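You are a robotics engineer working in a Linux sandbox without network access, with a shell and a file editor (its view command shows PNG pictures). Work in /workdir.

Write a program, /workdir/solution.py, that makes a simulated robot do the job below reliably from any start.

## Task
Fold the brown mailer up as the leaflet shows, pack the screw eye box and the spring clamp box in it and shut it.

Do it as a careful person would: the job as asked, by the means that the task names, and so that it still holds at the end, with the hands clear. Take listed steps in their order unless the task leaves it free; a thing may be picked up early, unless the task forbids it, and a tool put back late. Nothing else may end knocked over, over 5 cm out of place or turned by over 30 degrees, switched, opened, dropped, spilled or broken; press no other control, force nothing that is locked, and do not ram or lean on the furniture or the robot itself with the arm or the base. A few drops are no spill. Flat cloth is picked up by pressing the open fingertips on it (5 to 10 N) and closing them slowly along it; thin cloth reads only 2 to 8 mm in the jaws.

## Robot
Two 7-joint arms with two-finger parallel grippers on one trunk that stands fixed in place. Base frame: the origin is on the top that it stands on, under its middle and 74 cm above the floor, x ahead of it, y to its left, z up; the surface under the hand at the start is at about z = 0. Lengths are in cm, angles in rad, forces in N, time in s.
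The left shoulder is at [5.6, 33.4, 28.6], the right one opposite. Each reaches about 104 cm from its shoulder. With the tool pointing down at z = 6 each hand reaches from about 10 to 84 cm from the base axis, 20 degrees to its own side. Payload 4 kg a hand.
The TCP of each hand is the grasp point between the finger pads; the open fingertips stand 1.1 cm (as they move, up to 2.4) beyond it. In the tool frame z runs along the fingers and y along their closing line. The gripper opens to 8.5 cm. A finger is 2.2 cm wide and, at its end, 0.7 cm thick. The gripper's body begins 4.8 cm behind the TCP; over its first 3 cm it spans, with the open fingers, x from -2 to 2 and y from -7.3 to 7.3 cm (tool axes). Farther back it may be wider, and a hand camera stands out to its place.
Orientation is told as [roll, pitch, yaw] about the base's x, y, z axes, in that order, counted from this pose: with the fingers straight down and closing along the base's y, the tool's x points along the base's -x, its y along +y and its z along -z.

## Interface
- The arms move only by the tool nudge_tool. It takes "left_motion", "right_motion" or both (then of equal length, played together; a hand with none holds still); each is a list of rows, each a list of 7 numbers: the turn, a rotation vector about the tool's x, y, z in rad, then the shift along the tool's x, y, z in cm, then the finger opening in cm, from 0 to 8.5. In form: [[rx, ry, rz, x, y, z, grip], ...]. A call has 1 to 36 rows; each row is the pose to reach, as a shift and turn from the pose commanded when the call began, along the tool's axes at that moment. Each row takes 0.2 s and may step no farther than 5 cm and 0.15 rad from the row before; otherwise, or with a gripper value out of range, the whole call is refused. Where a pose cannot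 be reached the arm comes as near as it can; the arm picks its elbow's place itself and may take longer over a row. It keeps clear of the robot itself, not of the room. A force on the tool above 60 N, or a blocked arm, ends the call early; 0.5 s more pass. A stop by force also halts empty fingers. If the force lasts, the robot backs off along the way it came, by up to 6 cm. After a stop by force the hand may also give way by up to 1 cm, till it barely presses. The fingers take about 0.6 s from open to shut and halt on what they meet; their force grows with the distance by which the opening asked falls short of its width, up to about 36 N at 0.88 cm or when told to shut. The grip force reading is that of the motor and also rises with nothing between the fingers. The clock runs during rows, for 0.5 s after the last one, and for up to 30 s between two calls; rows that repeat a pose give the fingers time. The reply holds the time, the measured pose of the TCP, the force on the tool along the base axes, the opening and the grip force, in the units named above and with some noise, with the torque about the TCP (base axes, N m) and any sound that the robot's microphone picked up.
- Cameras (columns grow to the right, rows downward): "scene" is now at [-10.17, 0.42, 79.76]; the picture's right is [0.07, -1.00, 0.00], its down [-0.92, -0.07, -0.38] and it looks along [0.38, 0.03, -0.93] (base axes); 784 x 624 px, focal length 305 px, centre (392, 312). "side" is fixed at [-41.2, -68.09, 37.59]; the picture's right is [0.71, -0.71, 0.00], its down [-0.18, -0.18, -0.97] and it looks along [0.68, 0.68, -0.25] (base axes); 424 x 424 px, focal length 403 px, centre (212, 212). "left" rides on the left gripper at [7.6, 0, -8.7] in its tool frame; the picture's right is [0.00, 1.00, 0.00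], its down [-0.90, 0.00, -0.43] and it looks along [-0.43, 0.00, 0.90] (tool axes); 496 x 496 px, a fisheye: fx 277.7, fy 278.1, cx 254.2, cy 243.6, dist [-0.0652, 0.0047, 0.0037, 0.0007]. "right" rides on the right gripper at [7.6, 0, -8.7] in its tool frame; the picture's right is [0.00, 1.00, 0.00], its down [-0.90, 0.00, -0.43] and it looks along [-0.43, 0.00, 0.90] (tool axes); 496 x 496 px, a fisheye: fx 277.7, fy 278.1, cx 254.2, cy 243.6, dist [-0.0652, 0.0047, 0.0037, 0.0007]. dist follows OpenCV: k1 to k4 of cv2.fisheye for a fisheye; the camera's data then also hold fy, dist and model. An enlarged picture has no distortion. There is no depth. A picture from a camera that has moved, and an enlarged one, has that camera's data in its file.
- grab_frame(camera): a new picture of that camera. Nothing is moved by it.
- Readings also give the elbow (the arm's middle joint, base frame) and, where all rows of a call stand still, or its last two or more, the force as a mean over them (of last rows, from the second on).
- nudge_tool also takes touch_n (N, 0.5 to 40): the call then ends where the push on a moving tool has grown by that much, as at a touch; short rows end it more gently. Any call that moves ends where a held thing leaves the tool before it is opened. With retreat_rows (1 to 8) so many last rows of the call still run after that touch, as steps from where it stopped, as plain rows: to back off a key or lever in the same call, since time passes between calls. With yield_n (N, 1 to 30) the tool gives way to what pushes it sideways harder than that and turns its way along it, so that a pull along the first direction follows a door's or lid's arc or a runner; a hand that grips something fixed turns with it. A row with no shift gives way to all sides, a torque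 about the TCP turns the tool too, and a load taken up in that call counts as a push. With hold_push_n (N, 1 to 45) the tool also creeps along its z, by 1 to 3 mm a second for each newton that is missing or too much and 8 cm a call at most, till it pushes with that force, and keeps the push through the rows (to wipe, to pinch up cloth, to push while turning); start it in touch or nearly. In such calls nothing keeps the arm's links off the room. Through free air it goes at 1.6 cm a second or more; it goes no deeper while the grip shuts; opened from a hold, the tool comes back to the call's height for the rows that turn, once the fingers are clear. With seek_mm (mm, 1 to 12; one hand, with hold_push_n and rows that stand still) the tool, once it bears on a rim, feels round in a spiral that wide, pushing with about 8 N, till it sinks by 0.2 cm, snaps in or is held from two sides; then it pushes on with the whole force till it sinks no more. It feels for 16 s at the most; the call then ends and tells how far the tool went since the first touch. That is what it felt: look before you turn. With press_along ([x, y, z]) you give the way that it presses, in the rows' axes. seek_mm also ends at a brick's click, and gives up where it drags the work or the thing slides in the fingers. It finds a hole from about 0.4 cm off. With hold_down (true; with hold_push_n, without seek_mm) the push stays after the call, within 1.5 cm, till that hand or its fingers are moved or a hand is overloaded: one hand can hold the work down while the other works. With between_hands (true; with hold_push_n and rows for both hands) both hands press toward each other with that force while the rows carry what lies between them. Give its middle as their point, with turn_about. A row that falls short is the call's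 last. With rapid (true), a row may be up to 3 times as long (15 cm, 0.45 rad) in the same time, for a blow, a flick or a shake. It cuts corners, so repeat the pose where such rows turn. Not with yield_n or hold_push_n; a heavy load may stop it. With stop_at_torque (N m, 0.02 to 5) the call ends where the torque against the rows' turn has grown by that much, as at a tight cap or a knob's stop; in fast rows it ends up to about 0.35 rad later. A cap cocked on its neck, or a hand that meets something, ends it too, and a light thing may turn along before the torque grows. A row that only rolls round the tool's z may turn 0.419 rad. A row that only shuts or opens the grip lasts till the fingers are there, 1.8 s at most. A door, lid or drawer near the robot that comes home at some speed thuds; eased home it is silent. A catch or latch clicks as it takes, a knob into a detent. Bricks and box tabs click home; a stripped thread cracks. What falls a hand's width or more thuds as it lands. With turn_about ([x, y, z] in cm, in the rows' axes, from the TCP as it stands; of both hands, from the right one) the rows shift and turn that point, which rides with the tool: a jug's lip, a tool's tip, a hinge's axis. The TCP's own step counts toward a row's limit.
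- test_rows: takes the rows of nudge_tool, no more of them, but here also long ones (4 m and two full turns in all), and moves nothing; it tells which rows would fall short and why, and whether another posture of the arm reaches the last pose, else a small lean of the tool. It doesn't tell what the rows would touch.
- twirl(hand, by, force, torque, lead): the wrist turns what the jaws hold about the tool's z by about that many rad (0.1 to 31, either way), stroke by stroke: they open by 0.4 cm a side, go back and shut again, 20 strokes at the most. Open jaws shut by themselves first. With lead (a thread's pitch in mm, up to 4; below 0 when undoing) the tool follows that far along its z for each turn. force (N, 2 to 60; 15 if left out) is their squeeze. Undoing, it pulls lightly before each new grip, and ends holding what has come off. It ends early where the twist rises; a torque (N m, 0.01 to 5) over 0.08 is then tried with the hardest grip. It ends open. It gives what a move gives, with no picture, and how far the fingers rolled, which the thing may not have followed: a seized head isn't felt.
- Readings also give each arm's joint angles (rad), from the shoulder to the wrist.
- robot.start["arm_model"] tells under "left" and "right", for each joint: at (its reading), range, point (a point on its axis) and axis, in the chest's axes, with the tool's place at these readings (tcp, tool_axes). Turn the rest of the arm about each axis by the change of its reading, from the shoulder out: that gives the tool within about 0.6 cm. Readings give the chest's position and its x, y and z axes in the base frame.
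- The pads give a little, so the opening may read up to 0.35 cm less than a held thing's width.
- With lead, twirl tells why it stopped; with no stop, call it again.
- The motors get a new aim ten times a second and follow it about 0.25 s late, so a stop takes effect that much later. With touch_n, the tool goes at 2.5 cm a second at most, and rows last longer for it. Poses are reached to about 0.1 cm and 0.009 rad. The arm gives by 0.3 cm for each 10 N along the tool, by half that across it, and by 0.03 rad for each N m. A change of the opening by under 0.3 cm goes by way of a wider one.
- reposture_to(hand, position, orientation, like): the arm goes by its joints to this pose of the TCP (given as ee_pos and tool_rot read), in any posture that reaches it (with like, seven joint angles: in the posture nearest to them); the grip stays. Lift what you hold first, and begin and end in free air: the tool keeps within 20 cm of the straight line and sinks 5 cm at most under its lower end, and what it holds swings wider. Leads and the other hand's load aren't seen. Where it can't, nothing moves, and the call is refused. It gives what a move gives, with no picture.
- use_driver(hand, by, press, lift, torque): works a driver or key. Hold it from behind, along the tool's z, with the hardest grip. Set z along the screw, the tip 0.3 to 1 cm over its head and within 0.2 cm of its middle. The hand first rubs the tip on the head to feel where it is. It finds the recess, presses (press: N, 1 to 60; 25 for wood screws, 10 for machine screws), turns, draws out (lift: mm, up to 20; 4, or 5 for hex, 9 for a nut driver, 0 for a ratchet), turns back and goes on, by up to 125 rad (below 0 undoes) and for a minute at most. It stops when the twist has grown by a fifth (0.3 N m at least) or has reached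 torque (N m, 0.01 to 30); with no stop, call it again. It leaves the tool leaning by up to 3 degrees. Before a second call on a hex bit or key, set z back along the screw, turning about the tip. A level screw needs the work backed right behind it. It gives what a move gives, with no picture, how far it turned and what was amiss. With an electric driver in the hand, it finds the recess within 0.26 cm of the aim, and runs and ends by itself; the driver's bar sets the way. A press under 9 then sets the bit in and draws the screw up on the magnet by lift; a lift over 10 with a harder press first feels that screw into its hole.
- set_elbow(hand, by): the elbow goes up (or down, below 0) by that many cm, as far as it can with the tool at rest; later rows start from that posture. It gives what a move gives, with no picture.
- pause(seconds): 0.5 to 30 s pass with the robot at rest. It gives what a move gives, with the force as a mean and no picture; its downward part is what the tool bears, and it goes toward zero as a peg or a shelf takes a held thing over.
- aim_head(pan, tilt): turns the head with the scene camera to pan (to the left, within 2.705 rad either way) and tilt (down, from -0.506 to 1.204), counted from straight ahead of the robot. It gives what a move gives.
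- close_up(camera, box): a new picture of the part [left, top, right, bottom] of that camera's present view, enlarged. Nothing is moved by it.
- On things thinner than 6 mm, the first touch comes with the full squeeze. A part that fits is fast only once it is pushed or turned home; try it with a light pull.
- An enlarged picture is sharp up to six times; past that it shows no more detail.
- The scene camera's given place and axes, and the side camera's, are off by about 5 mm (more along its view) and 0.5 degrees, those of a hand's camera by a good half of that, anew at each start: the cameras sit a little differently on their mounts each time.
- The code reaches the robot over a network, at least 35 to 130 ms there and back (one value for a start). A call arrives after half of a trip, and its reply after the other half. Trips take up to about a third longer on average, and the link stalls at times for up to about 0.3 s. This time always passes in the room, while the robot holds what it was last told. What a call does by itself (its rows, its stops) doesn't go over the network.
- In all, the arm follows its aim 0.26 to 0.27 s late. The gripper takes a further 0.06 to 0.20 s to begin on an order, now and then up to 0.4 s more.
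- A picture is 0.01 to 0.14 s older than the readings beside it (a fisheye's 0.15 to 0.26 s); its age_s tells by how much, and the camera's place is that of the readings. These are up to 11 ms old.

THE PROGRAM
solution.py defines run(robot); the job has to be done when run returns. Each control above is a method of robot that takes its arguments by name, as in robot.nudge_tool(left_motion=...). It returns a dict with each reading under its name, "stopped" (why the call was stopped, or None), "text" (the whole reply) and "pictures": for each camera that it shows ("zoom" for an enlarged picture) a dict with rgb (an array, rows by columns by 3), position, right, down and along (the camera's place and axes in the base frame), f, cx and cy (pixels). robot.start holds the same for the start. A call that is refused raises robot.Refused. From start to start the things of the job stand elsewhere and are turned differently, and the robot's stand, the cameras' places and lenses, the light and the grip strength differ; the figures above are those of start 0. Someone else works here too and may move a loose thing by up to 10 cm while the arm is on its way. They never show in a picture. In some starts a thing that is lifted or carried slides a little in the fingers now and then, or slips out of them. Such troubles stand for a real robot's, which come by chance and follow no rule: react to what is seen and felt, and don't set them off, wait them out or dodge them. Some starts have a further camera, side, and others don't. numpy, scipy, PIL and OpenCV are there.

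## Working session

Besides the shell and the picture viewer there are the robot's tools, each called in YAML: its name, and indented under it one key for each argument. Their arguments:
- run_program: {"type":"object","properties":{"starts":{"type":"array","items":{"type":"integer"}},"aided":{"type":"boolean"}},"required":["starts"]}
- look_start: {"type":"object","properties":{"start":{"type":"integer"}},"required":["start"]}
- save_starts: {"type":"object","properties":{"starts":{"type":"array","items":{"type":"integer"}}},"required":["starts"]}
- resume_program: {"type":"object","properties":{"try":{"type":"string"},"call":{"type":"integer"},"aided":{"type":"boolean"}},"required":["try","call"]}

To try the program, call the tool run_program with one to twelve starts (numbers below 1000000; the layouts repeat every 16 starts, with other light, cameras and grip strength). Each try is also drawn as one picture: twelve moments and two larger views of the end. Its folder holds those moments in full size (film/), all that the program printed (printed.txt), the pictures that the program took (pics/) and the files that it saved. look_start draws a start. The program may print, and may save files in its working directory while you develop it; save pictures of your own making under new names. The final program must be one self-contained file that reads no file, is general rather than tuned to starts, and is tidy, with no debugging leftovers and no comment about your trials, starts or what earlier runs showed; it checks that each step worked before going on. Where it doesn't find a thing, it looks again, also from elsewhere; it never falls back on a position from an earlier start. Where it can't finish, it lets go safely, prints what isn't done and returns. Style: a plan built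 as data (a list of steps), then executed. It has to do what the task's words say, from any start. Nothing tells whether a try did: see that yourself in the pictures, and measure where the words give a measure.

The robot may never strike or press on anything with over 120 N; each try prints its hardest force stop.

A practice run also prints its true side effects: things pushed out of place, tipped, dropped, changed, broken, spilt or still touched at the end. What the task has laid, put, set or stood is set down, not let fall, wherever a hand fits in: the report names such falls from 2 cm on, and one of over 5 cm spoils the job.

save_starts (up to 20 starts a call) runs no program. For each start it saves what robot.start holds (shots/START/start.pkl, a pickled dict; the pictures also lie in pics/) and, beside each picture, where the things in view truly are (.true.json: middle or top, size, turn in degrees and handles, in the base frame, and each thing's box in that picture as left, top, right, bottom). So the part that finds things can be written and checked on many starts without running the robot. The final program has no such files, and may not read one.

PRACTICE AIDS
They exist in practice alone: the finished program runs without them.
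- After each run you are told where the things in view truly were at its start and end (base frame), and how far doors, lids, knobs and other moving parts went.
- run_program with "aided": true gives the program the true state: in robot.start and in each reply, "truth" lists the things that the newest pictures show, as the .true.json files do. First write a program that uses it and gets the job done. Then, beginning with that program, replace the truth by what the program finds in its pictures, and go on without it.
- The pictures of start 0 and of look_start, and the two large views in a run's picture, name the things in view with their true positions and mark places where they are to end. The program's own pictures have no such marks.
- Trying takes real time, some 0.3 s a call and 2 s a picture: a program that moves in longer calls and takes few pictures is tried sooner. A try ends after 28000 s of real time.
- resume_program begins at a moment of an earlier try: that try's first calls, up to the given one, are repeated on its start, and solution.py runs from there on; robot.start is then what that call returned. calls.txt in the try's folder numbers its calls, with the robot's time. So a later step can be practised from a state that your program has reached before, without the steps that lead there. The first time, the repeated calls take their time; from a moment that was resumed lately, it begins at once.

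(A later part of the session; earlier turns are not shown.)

run_program:
  starts: [61,38]
  aided: true

```text
start 61: the program ran to its end; ended at 90 s after 45 calls; force stops 0; side effects: parcel front is still touched; picture: runs/068_start61/film.png
truly, at the start (base frame, cm): brown mailer middle [22.2, -9.1, 0.2], turned 70.0 degrees; screw eye box middle [22.8, -44.3, 1.0], turned -162.0 degrees; brown mailer inside top [21.8, -9.0, 0.3], turned 70.0 degrees; spring clamp box middle [9.5, 19.3, 0.9], turned 79.0 degrees; brown mailer right front ear middle [33.7, -1.3, 0.2], turned to -0.0 degrees (shut 90.0, open 0.0); brown mailer right outer wall middle [26.4, 2.2, 0.2], turned to -0.0 degrees (shut 90.0, open 0.0); brown mailer right wall top middle [27.5, 5.1, 0.2], turned to 0.0 degrees (shut 90.0, open 0.0); brown mailer front wall middle [29.8, -11.9, 0.2], turned to 0.0 degrees (shut 90.0, open 0.0); brown mailer right inner wall middle [28.5, 8.0, 0.2], turned to 0.0 degrees (shut 90.0, open 0.0); brown mailer right back ear middle [18.6, 4.3, 0.2], turned to 0.0 degrees (shut 90.0, open 0.0); brown mailer back wall middle [14.5, -6.3, 0.2], turned to -0.0 degrees (shut 90.0, open 0.0); brown mailer left front ear middle [25.7, -22.5, 0.2], turned to -0.0 degrees (shut 90.0, open 0.0); brown mailer left outer wall middle [18.0, -20.4, 0.2], turned to -0.0 degrees (shut 90.0, open 0.0); brown mailer right lid wing middle [10.5, 6.1, 0.2], turned to 0.0 degrees (shut 90.0, open 0.0); brown mailer left wall top middle [16.9, -23.3, 0.2], turned to 0.0 degrees (shut 90.0, open 0.0); brown mailer lid middle [7.0, -3.5, 0.2], turned to -0.0 degrees (shut 90.0, open 0.0)
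truly, at the end (base frame, cm): brown mailer middle [22.2, -9.2, 0.2], turned 69.0 degrees; screw eye box middle [22.8, -44.3, 1.0], turned -162.0 degrees; brown mailer inside top [21.8, -9.1, 0.3], turned 69.0 degrees; spring clamp box middle [14.7, 14.8, 0.9], turned 79.0 degrees; brown mailer front wall middle [27.2, -11.2, 2.9], turned to 89.7 degrees (shut 90.0, open 0.0); brown mailer left front ear middle [23.2, -21.8, 2.8], turned to -0.0 degrees (shut 90.0, open 0.0); brown mailer left outer wall middle [17.9, -20.5, 0.2], turned to 0.1 degrees (shut 90.0, open 0.0); brown mailer back wall middle [14.5, -6.3, 0.2], turned to 0.0 degrees (shut 90.0, open 0.0); brown mailer left wall top middle [16.8, -23.4, 0.2], turned to -0.0 degrees (shut 90.0, open 0.0); brown mailer right outer wall middle [26.5, 2.1, 0.2], turned to 0.1 degrees (shut 90.0, open 0.0); brown mailer right back ear middle [18.7, 4.2, 0.2], turned to 0.1 degrees (shut 90.0, open 0.0); brown mailer right front ear middle [31.3, -0.6, 2.8], turned to 0.0 degrees (shut 90.0, open 0.0); brown mailer left inner wall middle [15.7, -26.3, 0.2], turned to -0.0 degrees (shut 90.0, open 0.0); brown mailer left back ear middle [10.6, -17.0, 0.2], turned to 0.1 degrees (shut 90.0, open 0.0); brown mailer right wall top middle [27.6, 5.0, 0.2], turned to -0.0 degrees (shut 90.0, open 0.0); brown mailer lid middle [7.1, -3.5, 0.2], turned to 0.0 degrees (shut 90.0, open 0.0)
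truly, parts that move: brown mailer right front ear turns from 90 (shut) to 0 (open) degrees: -0 at the start, -0 to -0 on the way, 0 at the end; brown mailer right outer wall turns from 90 (shut) to 0 (open) degrees: -0 at the start, -0 to 0.1 on the way, 0.1 at the end; brown mailer right wall top turns from 90 (shut) to 0 (open) degrees: 0 at the start, 0 to 0 on the way, -0 at the end; brown mailer front wall turns from 90 (shut) to 0 (open) degrees: 0 at the start, 0 to 89.7 on the way, 89.7 at the end; brown mailer right inner wall turns from 90 (shut) to 0 (open) degrees: 0 at the start, 0 to 0 on the way, -0 at the end; brown mailer right back ear turns from 90 (shut) to 0 (open) degrees: 0 at the start, 0 to 0.1 on the way, 0.1 at the end; brown mailer back wall turns from 90 (shut) to 0 (open) degrees: -0 at the start, -0 to 0.2 on the way, 0 at the end; brown mailer left front ear turns from 90 (shut) to 0 (open) degrees: -0 at the start, -0 to -0 on the way, -0 at the end

start 38: the program ran to its end; ended at 151 s after 83 calls; force stops 0; side effects: parcel front is still touched; picture: runs/068_start38/film.png
truly, at the start (base frame, cm): brown mailer middle [18.6, -8.3, 0.2], turned 125.0 degrees; screw eye box middle [22.0, -36.3, 1.0], turned 154.0 degrees; brown mailer inside top [18.3, -8.5, 0.3], turned 125.0 degrees; spring clamp box middle [15.4, 28.3, 0.9], turned -100.0 degrees; brown mailer left front ear middle [31.7, -12.9, 0.2], turned to -0.0 degrees (shut 90.0, open 0.0); brown mailer front wall middle [25.3, -3.6, 0.2], turned to 0.0 degrees (shut 90.0, open 0.0)
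truly, at the end (base frame, cm): brown mailer middle [18.6, -8.3, 0.3], turned 125.0 degrees; screw eye box middle [26.7, 41.1, 1.0], turned 105.0 degrees; brown mailer inside top [18.2, -8.5, 0.4], turned 125.0 degrees; spring clamp box middle [16.9, 51.4, 0.9], turned 55.0 degrees; brown mailer front wall middle [23.0, -5.2, 3.1], turned to 88.8 degrees (shut 90.0, open 0.0); brown mailer left front ear middle [29.5, -14.5, 3.0], turned to -0.0 degrees (shut 90.0, open 0.0); brown mailer left outer wall middle [25.5, -18.2, 0.3], turned to 0.1 degrees (shut 90.0, open 0.0); brown mailer left wall top middle [27.2, -20.7, 0.3], turned to -0.0 degrees (shut 90.0, open 0.0); brown mailer back wall middle [11.9, -12.9, 0.2], turned to 1.0 degrees (shut 90.0, open 0.0); brown mailer left inner wall middle [29.0, -23.2, 0.3], turned to -0.0 degrees (shut 90.0, open 0.0); brown mailer right front ear middle [16.5, 4.1, 3.0], turned to 0.0 degrees (shut 90.0, open 0.0); brown mailer right outer wall middle [11.7, 1.7, 0.3], turned to 0.1 degrees (shut 90.0, open 0.0); brown mailer left back ear middle [18.5, -22.2, 0.2], turned to 0.1 degrees (shut 90.0, open 0.0); brown mailer right back ear middle [5.5, -3.5, 0.2], turned to 0.1 degrees (shut 90.0, open 0.0); brown mailer lid middle [5.3, -17.5, 0.2], turned to 0.0 degrees (shut 90.0, open 0.0); brown mailer right wall top middle [9.9, 4.2, 0.3], turned to -0.0 degrees (shut 90.0, open 0.0)
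truly, parts that move: brown mailer left front ear turns from 90 (shut) to 0 (open) degrees: -0 at the start, -0 to -0 on the way, -0 at the end; brown mailer front wall turns from 90 (shut) to 0 (open) degrees: 0 at the start, 0 to 89.8 on the way, 88.8 at the end; brown mailer left inner wall turns from 90 (shut) to 0 (open) degrees: 0 at the start, 0 to 0 on the way, -0 at the end; brown mailer left wall top turns from 90 (shut) to 0 (open) degrees: 0 at the start, 0 to 0 on the way, -0 at the end; brown mailer left back ear turns from 90 (shut) to 0 (open) degrees: 0 at the start, 0 to 0.1 on the way, 0.1 at the end; brown mailer left outer wall turns from 90 (shut) to 0 (open) degrees: -0 at the start, -0 to 0.1 on the way, 0.1 at the end; brown mailer left lid wing turns from 90 (shut) to 0 (open) degrees: 0 at the start, 0 to 0 on the way, 0 at the end; brown mailer back wall turns from 90 (shut) to 0 (open) degrees: -0 at the start, -0 to 1 on the way, 1 at the end
```

```bash
cd /workdir && ls && wc -l src/*.py && cat mk
```

```text
__pycache__
close050.py
dev.py
dr
dry.py
e1.py
ed.py
fin.py
geo.py
gg.py
js.py
last
lg
lib.py
ln
looks.py
mk
off.py
old
pics
qq.py
rect0.py
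rp.py
runs
shots
sm
solution.py
src
st.py
start0
t1.py
t2.py
t3.py
t4.py
t5.py
t6.py
tops.py
v
vv
vw.py
  186 src/a_base.py
  284 src/b_vision.py
   99 src/c_arm.py
  408 src/d_stages.py
  273 src/e_planner.py
  216 src/f_motion.py
  342 src/g_job.py
 1808 total
#!/bin/bash
# ./mk final | ./mk [LAST_RANK] [MAX_TROUBLES] [stateN.pkl to resume from]
if [ "$1" = final ]; then cat src/*.py > solution.py; else (cat src/*.py; echo "LAST_RANK=${1:-10}; MAX_TROUBLES=${2:-1}; STATE='$([ -n "$3" ] && base64 -w0 $3)'"; cat dev.py $X) > solution.py; fi
python3 -m py_compile solution.py; date +%T
```

```bash
cd /workdir && mkdir -p old/src_068 && cp src/*.py old/src_068/ && ./sm 068; ./ln 068 38 0 60
```

```text
== runs/068_start38
END 83 150.7 18 FW=89
== runs/068_start61
END 45 89.5 20 FW=90
#8 reach R[-1.5 0.3 6.9] g7.2 
#11 look err[-0.1 -0.1 -0.1] 102/105,0.00
#13 go_astride R[-1.5 -0.1 0.8] g7.2 
#14 R[-1.3 0.1 0.9] g4.6 
#15 R[-1.3 0 4.1] g4.6 
#15 take R[-1.3 0 4.1] g4.6 gf24 
 ! 18 right hand out of reach, approached as far as the arm can: row 1
#21 reach R[34.6 -34.6 4] g4.6 gf24 err[-0.5 0.1 0.1] 
#28 set_down R[34.4 -34.6 0.6] g6.6 err[-0.5 0.1 0.1] 51/51,0.00
#29 R[34.5 -34.6 6] g6.6 err[-0.5 0.1 0.1] 
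#37 reach L[0.8 0.3 7] g6.8 err[0.8 0.4 -0.4] 
#40 look err[0.3 0.1 -0.1] 108/110,0.00
#42 go_astride L[0.3 0.1 1] g6.8 
#43 L[0.3 0.1 1] g4.2 
#44 L[0.3 0.1 4] g4.2 
#44 take L[0.3 0.1 4] g4.2 gf22 
 ! 48 left hand out of reach, approached as far as the arm can: row 1
#49 reach L[49.7 -32.7 3.9] g4.2 gf22 err[-0.5 0.1 0.1] 
#56 set_down L[50 -33.1 1] g6.3 err[-0.5 0.1 0.1] 26/26,0.00
#57 L[49.8 -32.6 6.1] g6.3 err[-0.5 0.1 0.1] 
```

```bash
cd /workdir && ./mk 10 6 && cat src/a_base.py src/g_job.py
```

```text
21:28:52
"""Fold a roll-end mailer with two hands, pack two small boxes in it and shut it.

Lengths are in cm and angles in degrees. The mailer's frame has its origin under the middle of
its floor, u along the front wall, v toward the lid and z up. A pose is (x, y, yaw).
"""
import itertools
import re
from collections import namedtuple

import cv2
import numpy as np
from scipy import ndimage
from scipy.spatial import cKDTree
from scipy.spatial.transform import Rotation


class Trouble(Exception):
    """A step did not have its effect. Snags are the stances, by hand, that an arm did not get to."""

    def __init__(self, message, snags=None):
        super().__init__(message)
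        self.snags = snags or {}


# ---------------------------------------------------------------- geometry

def vec(*values):
    return np.array(values, float)


def sin(a):
    return np.sin(np.radians(a))


def cos(a):
    return np.cos(np.radians(a))


def wrap(a):
    return (a + 180) % 360 - 180


def norm(v):
    return np.linalg.norm(v, axis=-1)


def unit(v):
    return v / np.maximum(norm(v), 1e-9)[..., None]


def dot(a, b):
    return (a * b).sum(-1)


def heading(v):
    return np.degrees(np.arctan2(v[..., 1], v[..., 0]))


def turn(rotvec):
    return Rotation.from_rotvec(rotvec, degrees=True).as_matrix()


def rx(a):
    return turn([a, 0, 0])


def ry(a):
    return turn([0, a, 0])


def rz(a):
    c, s, zero = cos(a), sin(a), np.zeros(np.shape(a))
    return np.stack([c, -s, zero, s, c, zero, zero, zero, zero + 1], -1).reshape(*np.shape(a), 3, 3)


def to_world(pose, points):
    """Points (n, 3) of a thing at one pose (3,) or at many (m, 3)."""
    pose, points = np.asarray(pose, float), np.asarray(points, float)
    moved = points @ np.swapaxes(rz(pose[..., 2]), -1, -2)
    origin = pose * [1, 1, 0]
    return moved + (origin[:, None] if pose.ndim > 1 else origin)


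def to_local(pose, points):
    return (points - pose * [1, 1, 0]) @ rz(pose[2])


def along_outline(corners, pitch, trim=0.0):
    """Points on a closed outline, and the direction of the outline at each."""
    points, directions = [], []
    for a, b in zip(corners, np.roll(corners, -1, 0)):
        length = norm(b - a)
        if length > 2 * trim:
            for s in np.linspace(trim, length - trim, int((length - 2 * trim) / pitch) + 2):
                points.append(a + unit(b - a) * s)
                directions.append(unit(b - a))
    return np.array(points), np.array(directions)


UP = vec(0, 0, 1)

# ---------------------------------------------------------------- the things

CARD = 0.3
Panel = namedtuple("Panel", "parent hinge axis outline")


def rectangle(u0, u1, v0, v1):
    return [(u0, v0), (u1, v0), (u1, v1), (u0, v1)]


def blank_panels():
    """Each panel turns on a crease of the same name. The floor tips up while the lid outweighs it."""
    panels = {
        "floor": Panel("table", (0, 5.4), (-1, 0), rectangle(-9.3, 9.3, -5.4, 5.4)),
        "front": Panel("floor", (0, -5.4), (-1, 0), rectangle(-9, 9, -10.8, -5.4)),
        "back": Panel("floor", (0, 5.4), (1, 0), rectangle(-9, 9, 5.4, 10.9)),
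        "lid": Panel("back", (0, 10.9), (1, 0), rectangle(-8.2, 8.2, 10.9, 21.3)),
        "flap": Panel("lid", (0, 21.3), (1, 0), [(-7.7, 21.3), (7.7, 21.3), (7.7, 24.3), (7.1, 25.4),
                                                 (6, 26), (-6, 26), (-7.1, 25.4), (-7.7, 24.3)]),
    }
    ear = np.array([(9, 5.7), (13.85, 5.7), (13.85, 9.1), (11.4, 10.5), (9, 10.6)])
    wing = [(8.2, 11.1), (9.5, 11.4), (10.5, 12.2), (12.7, 15.5), (12.7, 18.9), (8.2, 20.5)]
    inner = [(15.5, -5.1), (20.6, -4.8), (20.6, -3.8), (20.9, -3.8), (20.9, -1.85), (20.6, -1.85)]
    inner += [(u, -v) for u, v in inner[::-1]]
    for s in (1, -1):
        for name, parent, u, outline in (
                ("front ear", "front", 9, ear * [1, -1]), ("back ear", "back", 9, ear), ("wing", "lid", 8.2, wing),
                ("outer", "floor", 9.3, rectangle(9.3, 14.8, -5.5, 5.5)),
                ("top", ("outer", s), 14.8, rectangle(14.8, 15.5, -5.3, 5.3)), ("inner", ("top", s), 15.5, inner)):
            panels[name, s] = Panel(parent, (s * u, 0), (0, -s), np.array(outline) * [s, 1])
    return panels


PANELS = blank_panels()
CREASES = list(PANELS)
MAILER = "mailer"
BOXES = {"screw eye box": (9.2, 4.6, 2.0), "spring clamp box": (7.6, 4.2, 1.8)}


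def panel_frames(folds):
    """The turn and the shift of each panel, with the creases at these angles."""
    frames = {"table": (np.eye(3), np.zeros(3))}
    for name, own in zip(CREASES, turn([vec(*PANELS[name].axis, 0) * folds.get(name, 0) for name in CREASES])):
        rotation, shift = frames[PANELS[name].parent]
        hinge = vec(*PANELS[name].hinge, CARD / 2)
        frames[name] = rotation @ own, shift + rotation @ (hinge - own @ hinge)
    return frames


def level(outline, z):
    return np.c_[outline, np.full(len(outline), z)]


def face(panel, corners):
    """A panel's name, a coarse outline, and fine outline points with their neighbours ahead and within."""
    points, directions = along_outline(corners, 0.7, 0.5)
    inward = corners.mean(0) - points
    inward = unit(inward - directions * dot(inward, directions)[:, None])
    return panel, along_outline(corners, 1.5)[0], np.array([points, points + directions, points + inward])


def box_faces(length, width, height):
    low, high = (level(rectangle(-length / 2, length / 2, -width / 2, width / 2), z) for z in (0, height))
    return [face("table", high)] + [face("table", np.array([low[i - 1], low[i], high[i], high[i - 1]])) for i in range(4)]


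FACES = {MAILER: [face(name, level(panel.outline, z)) for name, panel in PANELS.items() for z in (0, CARD)],
         **{name: box_faces(*size) for name, size in BOXES.items()}}


class Shape:
    """The outlines of a thing in its own frame."""

    def __init__(self, name, folds, lift=0.0):
        self.name, self.folds, self.lift = name, folds, lift
        frames = panel_frames(folds)
        parts = [[points @ frames[panel][0].T + frames[panel][1] + lift * UP for points in both]
                 for panel, *both in FACES[name]]
        self.outlines = [outline for outline, _ in parts]
        self.cloud = np.vstack(self.outlines)
        self.edge, ahead, within = np.concatenate([fine for _, fine in parts], 1)
        self.tangent, self.inward = ahead - self.edge, within - self.edge

    def bent(self, folds):
        return Shape(self.name, {**self.folds, **folds}, self.lift)

# ---------------------------------------------------------------- carrying out

# What a hand holds, the grip in that thing's frame, and the pose at which the hand has it.
Hold = namedtuple("Hold", "name grip pose")


class Worker:
    """Keeps track of the things and carries out steps; each action of a step is a method."""
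    ATTEMPTS = 16

    def __init__(self, robot):
        self.robot, self.arms, self.gauge = robot, Arms(robot), Gauge()
        self.tasks, self.folds, self.poses = list(JOB), {}, {None: np.zeros(3)}
        self.room = self.card = None
        self.holds, self.bearing = {}, {}

    def work(self):
        self.survey()
        for attempt in range(self.ATTEMPTS):
            try:
                if attempt:
                    self.stand_clear()
                    self.take_stock()
                for action, paths, options in Planner(self.room, self.poses, self.tasks, self.folds).plan():
                    getattr(self, action)(paths, **options)
            except (Trouble, self.robot.Refused) as trouble:
                print(f"A setback: {trouble}.")
                self.room.snags += [Posture(hand, s) for hand, s in getattr(trouble, "snags", {}).items()]
            if not self.tasks:
                return

    # -- looking

    def pictures(self, cameras=CAMERAS):
        return [Picture(camera, self.robot.grab_frame(camera=camera)["pictures"][camera]) for camera in cameras]

    def survey(self):
        pictures = [Picture(camera, self.robot.start["pictures"][camera]) for camera in CAMERAS]
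        arms = [ball for hand in HANDS for ball in zip(*self.arms.balls(hand))]
        self.room = self.arms.room = Room(pictures[0], arms)
        self.locate(MAILER, self.all_views(pictures))
        self.room.map_out([to_world(self.poses[MAILER], outline) for outline in self.card.outlines])
        for name in BOXES:
            self.locate(name, self.all_views(pictures))

    def take_stock(self):
        pictures = self.pictures()
        self.locate(MAILER, self.all_views(pictures))
        for task in [task for task in self.tasks if task.stage is pack]:
            self.locate(task.choices[0]["name"], self.all_views(pictures))
            if self.is_inside(task.choices[0]["name"]):
                self.tasks.remove(task)

    def is_inside(self, name):
        walled = all(("inner", side) in self.folds for side in (1, -1))
        return walled and (abs(to_local(self.poses[MAILER], self.poses[name] * [1, 1, 0])) < [7.5, 4, 1]).all()

    def holder(self, name):
        return next((hand for hand, hold in self.holds.items() if hold.name == name), None)

    def sight(self, shape, pictures):
        """The pose and shape of a thing in these pictures: where it was, or near that, or anywhere."""
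        gauge, last, found = self.gauge, self.poses.get(shape.name), None
        if last is not None:
            found = gauge.fit(pictures, shape, last)
            if found and norm((found[0] - last) * [1, 1, 0.2]) > 1:
                found = gauge.fit(pictures, shape, found[0])
            if not found:
                near = gauge.search(pictures, shape, last, 11, 60)
                found = gauge.fit(pictures, shape, near)
                for guess in (last, near) if shape.folds else ():
                    found = found or gauge.fit(pictures, gauge.swing(pictures, shape, guess, CREASES), guess)
        return found or gauge.find(pictures, shape, self.room, 900 if shape.name == MAILER else 40)

    def expected(self, folds):
        return Shape(MAILER, {**folds, "front": 90, "floor": 0} if self.holder(MAILER) else folds)

    def locate(self, name, views, shape=None):
        """Tries one set of pictures after another."""
        shape = shape or (self.expected(self.folds) if name == MAILER else Shape(name, {}))
        for pictures in views:
            found = self.sight(shape, pictures)
            if found:
                self.poses[name] = found[0]
                self.card = found[1] if name == MAILER else self.card
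                return
        raise Trouble(f"the {name} is not to be seen")

    def all_views(self, first):
        yield first
        yield self.pictures()
        for bearing, hand in itertools.product((0, 50, -50, 90, -90), HANDS):
            view = from_polar(hand, vec(bearing, 36, 25, 0, 0, 0), 8.5)
            if hand not in self.holds and self.room.field is not None and Posture(hand, view).room_slack(self.room) > 2:
                if self.travel(hand, view):
                    yield self.pictures()
        for pan in (0.8, -0.8, 0.0):
            self.robot.aim_head(pan=pan, tilt=1.15)
            yield self.pictures()

    def look(self, _, frame=MAILER):
        before = self.poses[frame]
        self.locate(frame, (self.pictures() for _ in range(2)))
        change = self.poses[frame] - before
        if norm(change[:2]) > 2.5 or abs(wrap(change[2])) > 10:
            raise Trouble(f"the {frame} has moved")

    # -- moving through free air

    def in_world(self, paths, frame):
        """A hand that holds the mailer keeps to the pose at which it took hold."""
        return {hand: [placed(s, self.holds[hand].pose if hand == self.holder(frame) else self.poses[frame]) for s in path]
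                for hand, path in paths.items()}

    def route(self, hand, goal):
        card = cKDTree(to_world(self.poses[MAILER], self.card.cloud))
        return self.arms.route(hand, goal, card, hand in self.holds)

    def travel(self, hand, goal, least_margin=-1):
        margin, corners = self.route(hand, goal)
        if margin < least_margin:
            return False
        try:
            self.arms.follow(hand, corners, goal.grip, 4.5 if hand in self.holds else 7)
        except self.robot.Refused:
            return False
        return True

    def reach(self, paths, frame=MAILER):
        """The hand with the clearer way goes first; a hand that is in the way is parked."""
        goals = {hand: path[0] for hand, path in self.in_world(paths, frame).items()}
        waiting = sorted(goals, key=lambda hand: -self.route(hand, goals[hand])[0]) if len(goals) > 1 else list(goals)
        for _ in range(5):
            hand = waiting[0]
            if self.travel(hand, goals[hand]):
                waiting.remove(hand)
            elif OTHER[hand] not in self.holds:
                self.park(None, OTHER[hand], [goals[hand]])
                waiting = sorted(goals, key=lambda other: other != hand)
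            if not waiting:
                return self.check_holds()
        raise Trouble("an arm's way is blocked", {hand: goals[hand]})

    def park(self, _, hand, clear_of):
        """Takes a hand up and out of the way of the other one's next stances."""
        now = self.arms.polar(hand)
        spots = np.array([(bearing, distance, 25, np.clip(now[3], -twist, twist), 0, 0) for twist in (140, 0)
                          for bearing in (now[0], *range(-100, 101, 10)) for distance in (now[1], 22, 28, 36, 46)])
        parked = Posture(hand, from_polar(hand, spots, 4))
        gap = np.min([ball_gap(*parked.balls(), *Posture(OTHER[hand], s).balls())
                      for s in (*clear_of, self.arms.aim[OTHER[hand]])], 0)
        cost = penalty(parked.room_slack(self.room) / 1.5) + penalty(gap / 3) + abs(spots - now)[:, :4] @ [0.05, 0.1, 0, 0.02]
        for least_margin, spot in itertools.product((-1, -3), spots[np.argsort(cost)[:12:3]]):
            if self.travel(hand, from_polar(hand, spot, self.arms.aim[hand].grip), least_margin):
                return
        raise Trouble("an arm's way is blocked")

    # -- handling

    def move(self, paths, frame=MAILER, pace=4.0, bearing=False):
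        """With bearing, the hands keep leaning as they did in the last press."""
        self.arms.play({hand: [shifted(s, self.bearing[hand]) if bearing else s for s in path]
                        for hand, path in self.in_world(paths, frame).items()}, pace)

    def press(self, paths, push, frame=MAILER, bearing=False):
        goals = {hand: path[0] for hand, path in self.in_world(paths, frame).items()}
        self.arms.press({hand: shifted(s, self.bearing[hand]) if bearing else s for hand, s in goals.items()},
                        rz(self.poses[frame][2]) @ push)
        self.bearing.update({hand: self.arms.aim[hand].tip - s.tip for hand, s in goals.items()})

    def go_astride(self, paths, frame):
        """Lowers the open fingers round a box, and stops if they meet anything."""
        (hand, (goal,)), = self.in_world(paths, frame).items()
        if self.arms.lower(hand, goal, 3, 0, 9) and self.arms.aim[hand].tip[2] > goal.tip[2] + 0.5:
            raise Trouble(f"the fingers did not get round the {frame}")

    def find_edge(self, paths, push):
        """Presses sideways on an edge of the mailer, and takes the mailer to be where that is felt."""
        self.press(paths, push, bearing=True)
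        way = rz(self.poses[MAILER][2]) @ unit(vec(*push[:2], 0))
        for hand, (expected,) in self.in_world(paths, MAILER).items():
            beyond = way * dot(self.arms.measured(hand, expected.grip).tip - expected.tip, way)
            self.poses[MAILER], self.bearing[hand] = self.poses[MAILER] + beyond, self.bearing[hand] - beyond

    def meet_flap(self, paths, edge, shares):
        """The stances are meant for the flap's edge at this place; each makes up for its share of what that is off by."""
        off = flap_edge(self.card.folds) - edge
        self.move({hand: [shifted(s, off * share) for s, share in zip(path, shares)] for hand, path in paths.items()}, pace=0.6)

    def wait(self, _, seconds):
        self.arms.wait(seconds)

    def feel(self, paths, what):
        least, most = BOXES[what][1] + vec(-0.5, 0.5) if what in BOXES else (0.12, 0.7)
        if not all(least < self.arms.width(hand) < most for hand in paths):
            raise Trouble(f"the {what} is not between the fingers")

    def listen(self, _, sound):
        if sound not in self.arms.heard:
            raise Trouble(f"there was no {sound}")

    def check_holds(self):
        for hand, hold in list(self.holds.items()):
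            del self.holds[hand]
            self.feel([hand], hold.name)
            self.holds[hand] = hold

    def take(self, paths, frame=MAILER):
        self.holds = {hand: Hold(frame, path[0], self.poses[frame]) for hand, path in paths.items()}
        self.check_holds()

    def leave(self, _):
        self.holds = {}

    def set_down(self, paths, frame=MAILER):
        """Sees how a box sits in the fingers, and makes up for that in putting it down."""
        (hand, (over, down)), = self.in_world(paths, frame).items()
        name, grip, _ = self.holds[hand]
        now = self.arms.measured(hand, self.arms.width(hand))
        pose, shape, pictures = pose_of(grip, now), Shape(name, {}, now.tip[2] - grip.tip[2]), self.pictures([hand])
        found = self.gauge.fit(pictures, shape, self.gauge.search(pictures, shape, pose, 4, 10))
        slid = (found[0] - pose) * [1, 1, 0] if found else np.zeros(3)
        self.check_holds()
        if norm(slid) > 1.6:
            raise Trouble(f"the {name} has slid in the fingers")
        self.arms.play({hand: [shifted(over, -slid)]}, pace=1.2)
        self.arms.put_down(hand, shifted(down, -slid))
        self.poses[name], self.holds = pose_of(grip, down), {}

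    def see_packed(self, _, name):
        found = self.sight(Shape(name, {}, CARD), self.pictures())
        self.poses[name] = found[0] if found else self.poses[name]
        if not self.is_inside(name):
            raise Trouble(f"the {name} is not in the mailer")

    def see_folded(self, _, folds, creases):
        """Sees that these creases have gone most of their way."""
        pictures = self.pictures()
        shape = self.gauge.swing(pictures, self.expected(folds), self.poses[MAILER], creases)
        self.locate(MAILER, self.all_views(pictures), shape)
        for crease in creases:
            if folds[crease] - self.card.folds[crease] > min(20, (folds[crease] - self.folds.get(crease, 0)) / 2):
                raise Trouble(f"the {crease} crease did not take")

    def finish(self, _, task, folds):
        self.tasks.remove(task)
        self.folds, self.card, self.arms.heard = folds, self.expected(folds), ""

    def carry(self, _, corners):
        hand = self.holder(MAILER)
        hold, path = self.holds[hand], []
        grip = Stance(to_local(self.poses[MAILER], self.arms.aim[hand].tip), hold.grip.axes, 0)
        pose = self.poses[MAILER] * [1, 1, 0] + [0, 0, corners[0][2] + wrap(hold.pose[2] - corners[0][2])]
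        for corner in corners[1:]:
            path += [placed(above(grip, hold.grip.tip[2] + 0.2), between)
                     for between in np.linspace(pose, corner, 2 + int(abs(corner[2] - pose[2]) / 7.5))[1:]]
            pose = corner
        path.append(above(path[-1], hold.grip.tip[2]))
        self.arms.play({hand: path}, pace=3)
        self.poses[MAILER] = pose
        self.holds[hand] = hold._replace(pose=pose + (path[-1].tip - placed(hold.grip, pose).tip) * [1, 1, 0])
        self.check_holds()

    def drag(self, _, goal):
        """Slides the flat blank under the fingertips of both hands; it follows them by about half."""
        for _ in range(20):
            pose = self.poses[MAILER]
            lack = vec(*(goal - pose)[:2], wrap(goal[2] - pose[2]))
            size = max(norm(lack[:2]) / 6, abs(lack[2]) / 20)
            if size < 0.17:
                return
            strokes = [pose + np.linspace(0, 2, 7)[:, None] * lack * min(1, most / size) for most in (1, 0.5, 0.25)]
            ways = [(cost + 15 * i, touches, stroke) for i, stroke in enumerate(strokes)
                    for cost, touches in self.drag_touches(stroke)]
            if not ways:
                raise Trouble("the blank is out of reach of one hand")
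            _, touches, stroke = min(ways, key=lambda way: way[0])
            self.reach({hand: [above(s, 4)] for hand, s in touches.items()})
            self.press({hand: [s] for hand, s in touches.items()}, (0, 0, -6))
            self.arms.play({hand: [shifted(placed(s, p), self.bearing[hand]) for p in stroke]
                            + [placed(above(s, 4), stroke[-1])] for hand, s in touches.items()}, pace=2)
            self.poses[MAILER] = stroke[3]
            self.locate(MAILER, self.all_views(self.pictures()))
        raise Trouble("the blank does not slide")

    def drag_touches(self, stroke):
        """The cost of the best two stances, if any, that stay on the card and within reach all through the stroke."""
        def on_card(u, v, _):
            return (abs(u) < 17.6 and abs(v) < 2.6) or (abs(u) < 9.6 and -7.6 < v < 18.1) or (abs(u) < 5 and 0 < v < 23)

        spots = [spot for spot in pose_grid(np.arange(-17.5, 18, 3.5), np.arange(-6, 23, 4), [CARD]) if on_card(*spot)
                 and on_card(*to_local(stroke[3], to_world(stroke[-1], spot[None])[0]))]
        options = [stance(spot + abs(sin(lean)) * UP, rz(camera) @ tool(0, lean), 4)
                   for spot in spots for camera in range(0, 360, 45) for lean in (0, 12, -12)]
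        tips, axes = (np.array([s[part] for s in options]) for part in (0, 1))
        moving = Stance(to_world(stroke[::3], tips), rz(stroke[::3, None, 2]) @ axes, 4)
        costs, balls = [], []
        for hand in HANDS:
            posture = Posture(hand, moving)
            slack = np.minimum(posture.room_slack(self.room), 2 * self.room.inset(moving.tip) - 8).min(0)
            slack -= 9 * (np.ptp(posture.last_joint, axis=0) > 180)
            costs.append(penalty(slack) + abs(posture.last_joint[0] - self.arms.polar(hand)[3]) / 100 + tips[:, 2])
            balls.append(posture.balls())
        (left, radii), (right, _) = balls
        wrists = norm(left[:, :, None, -7] - right[:, None, :, -7]).min(0)
        total = costs[0][:, None] + costs[1] + penalty(norm(tips[:, None] - tips) / 4 - 3) + penalty(wrists - 15)
        pairs = np.argsort(total, None)[:4000]
        for i, j in zip(*np.unravel_index(pairs[total.flat[pairs] < 200], total.shape)):
            if ball_gap(left[:, i], radii, right[:, j], radii).min() > 2:
                return [(total[i, j], {"left": options[i], "right": options[j]})]
        return []

    def stand_clear(self):
        """Puts back or lets go of what the hands hold and takes them up."""
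        for hand in HANDS:
            self.arms.raise_elbow(hand)
            now, hold = self.arms.measured(hand, np.clip(self.arms.width(hand), 0, 8.5)), self.holds.get(hand)
            free = opened(now, min(now.grip + 2, 8.5) if now.grip > 0.12 else 0)
            if hold:
                home = placed(hold.grip, hold.pose)
                free = opened(home, free.grip)
                if hold.name == MAILER:
                    self.arms.play({hand: [home]}, pace=1.5)
                else:
                    self.reach({hand: [above(home, 4)]}, None)
                    self.arms.put_down(hand, free)
                del self.holds[hand]
            if free.tip[2] < 22:
                self.arms.play({hand: [free] * 3 + [shifted(free, 2 * UP, draw=5)]}, pace=2)
        for hand in HANDS:
            self.park(None, hand, [])


def run(robot):
    worker = Worker(robot)
    for part in (worker.work, worker.stand_clear):
        try:
            part()
        except (Trouble, robot.Refused) as trouble:
            print(f"Stopped, as {trouble}.")
    print("Not done: " + "; ".join(task.name for task in worker.tasks) if worker.tasks else "The mailer is packed and shut.")
```

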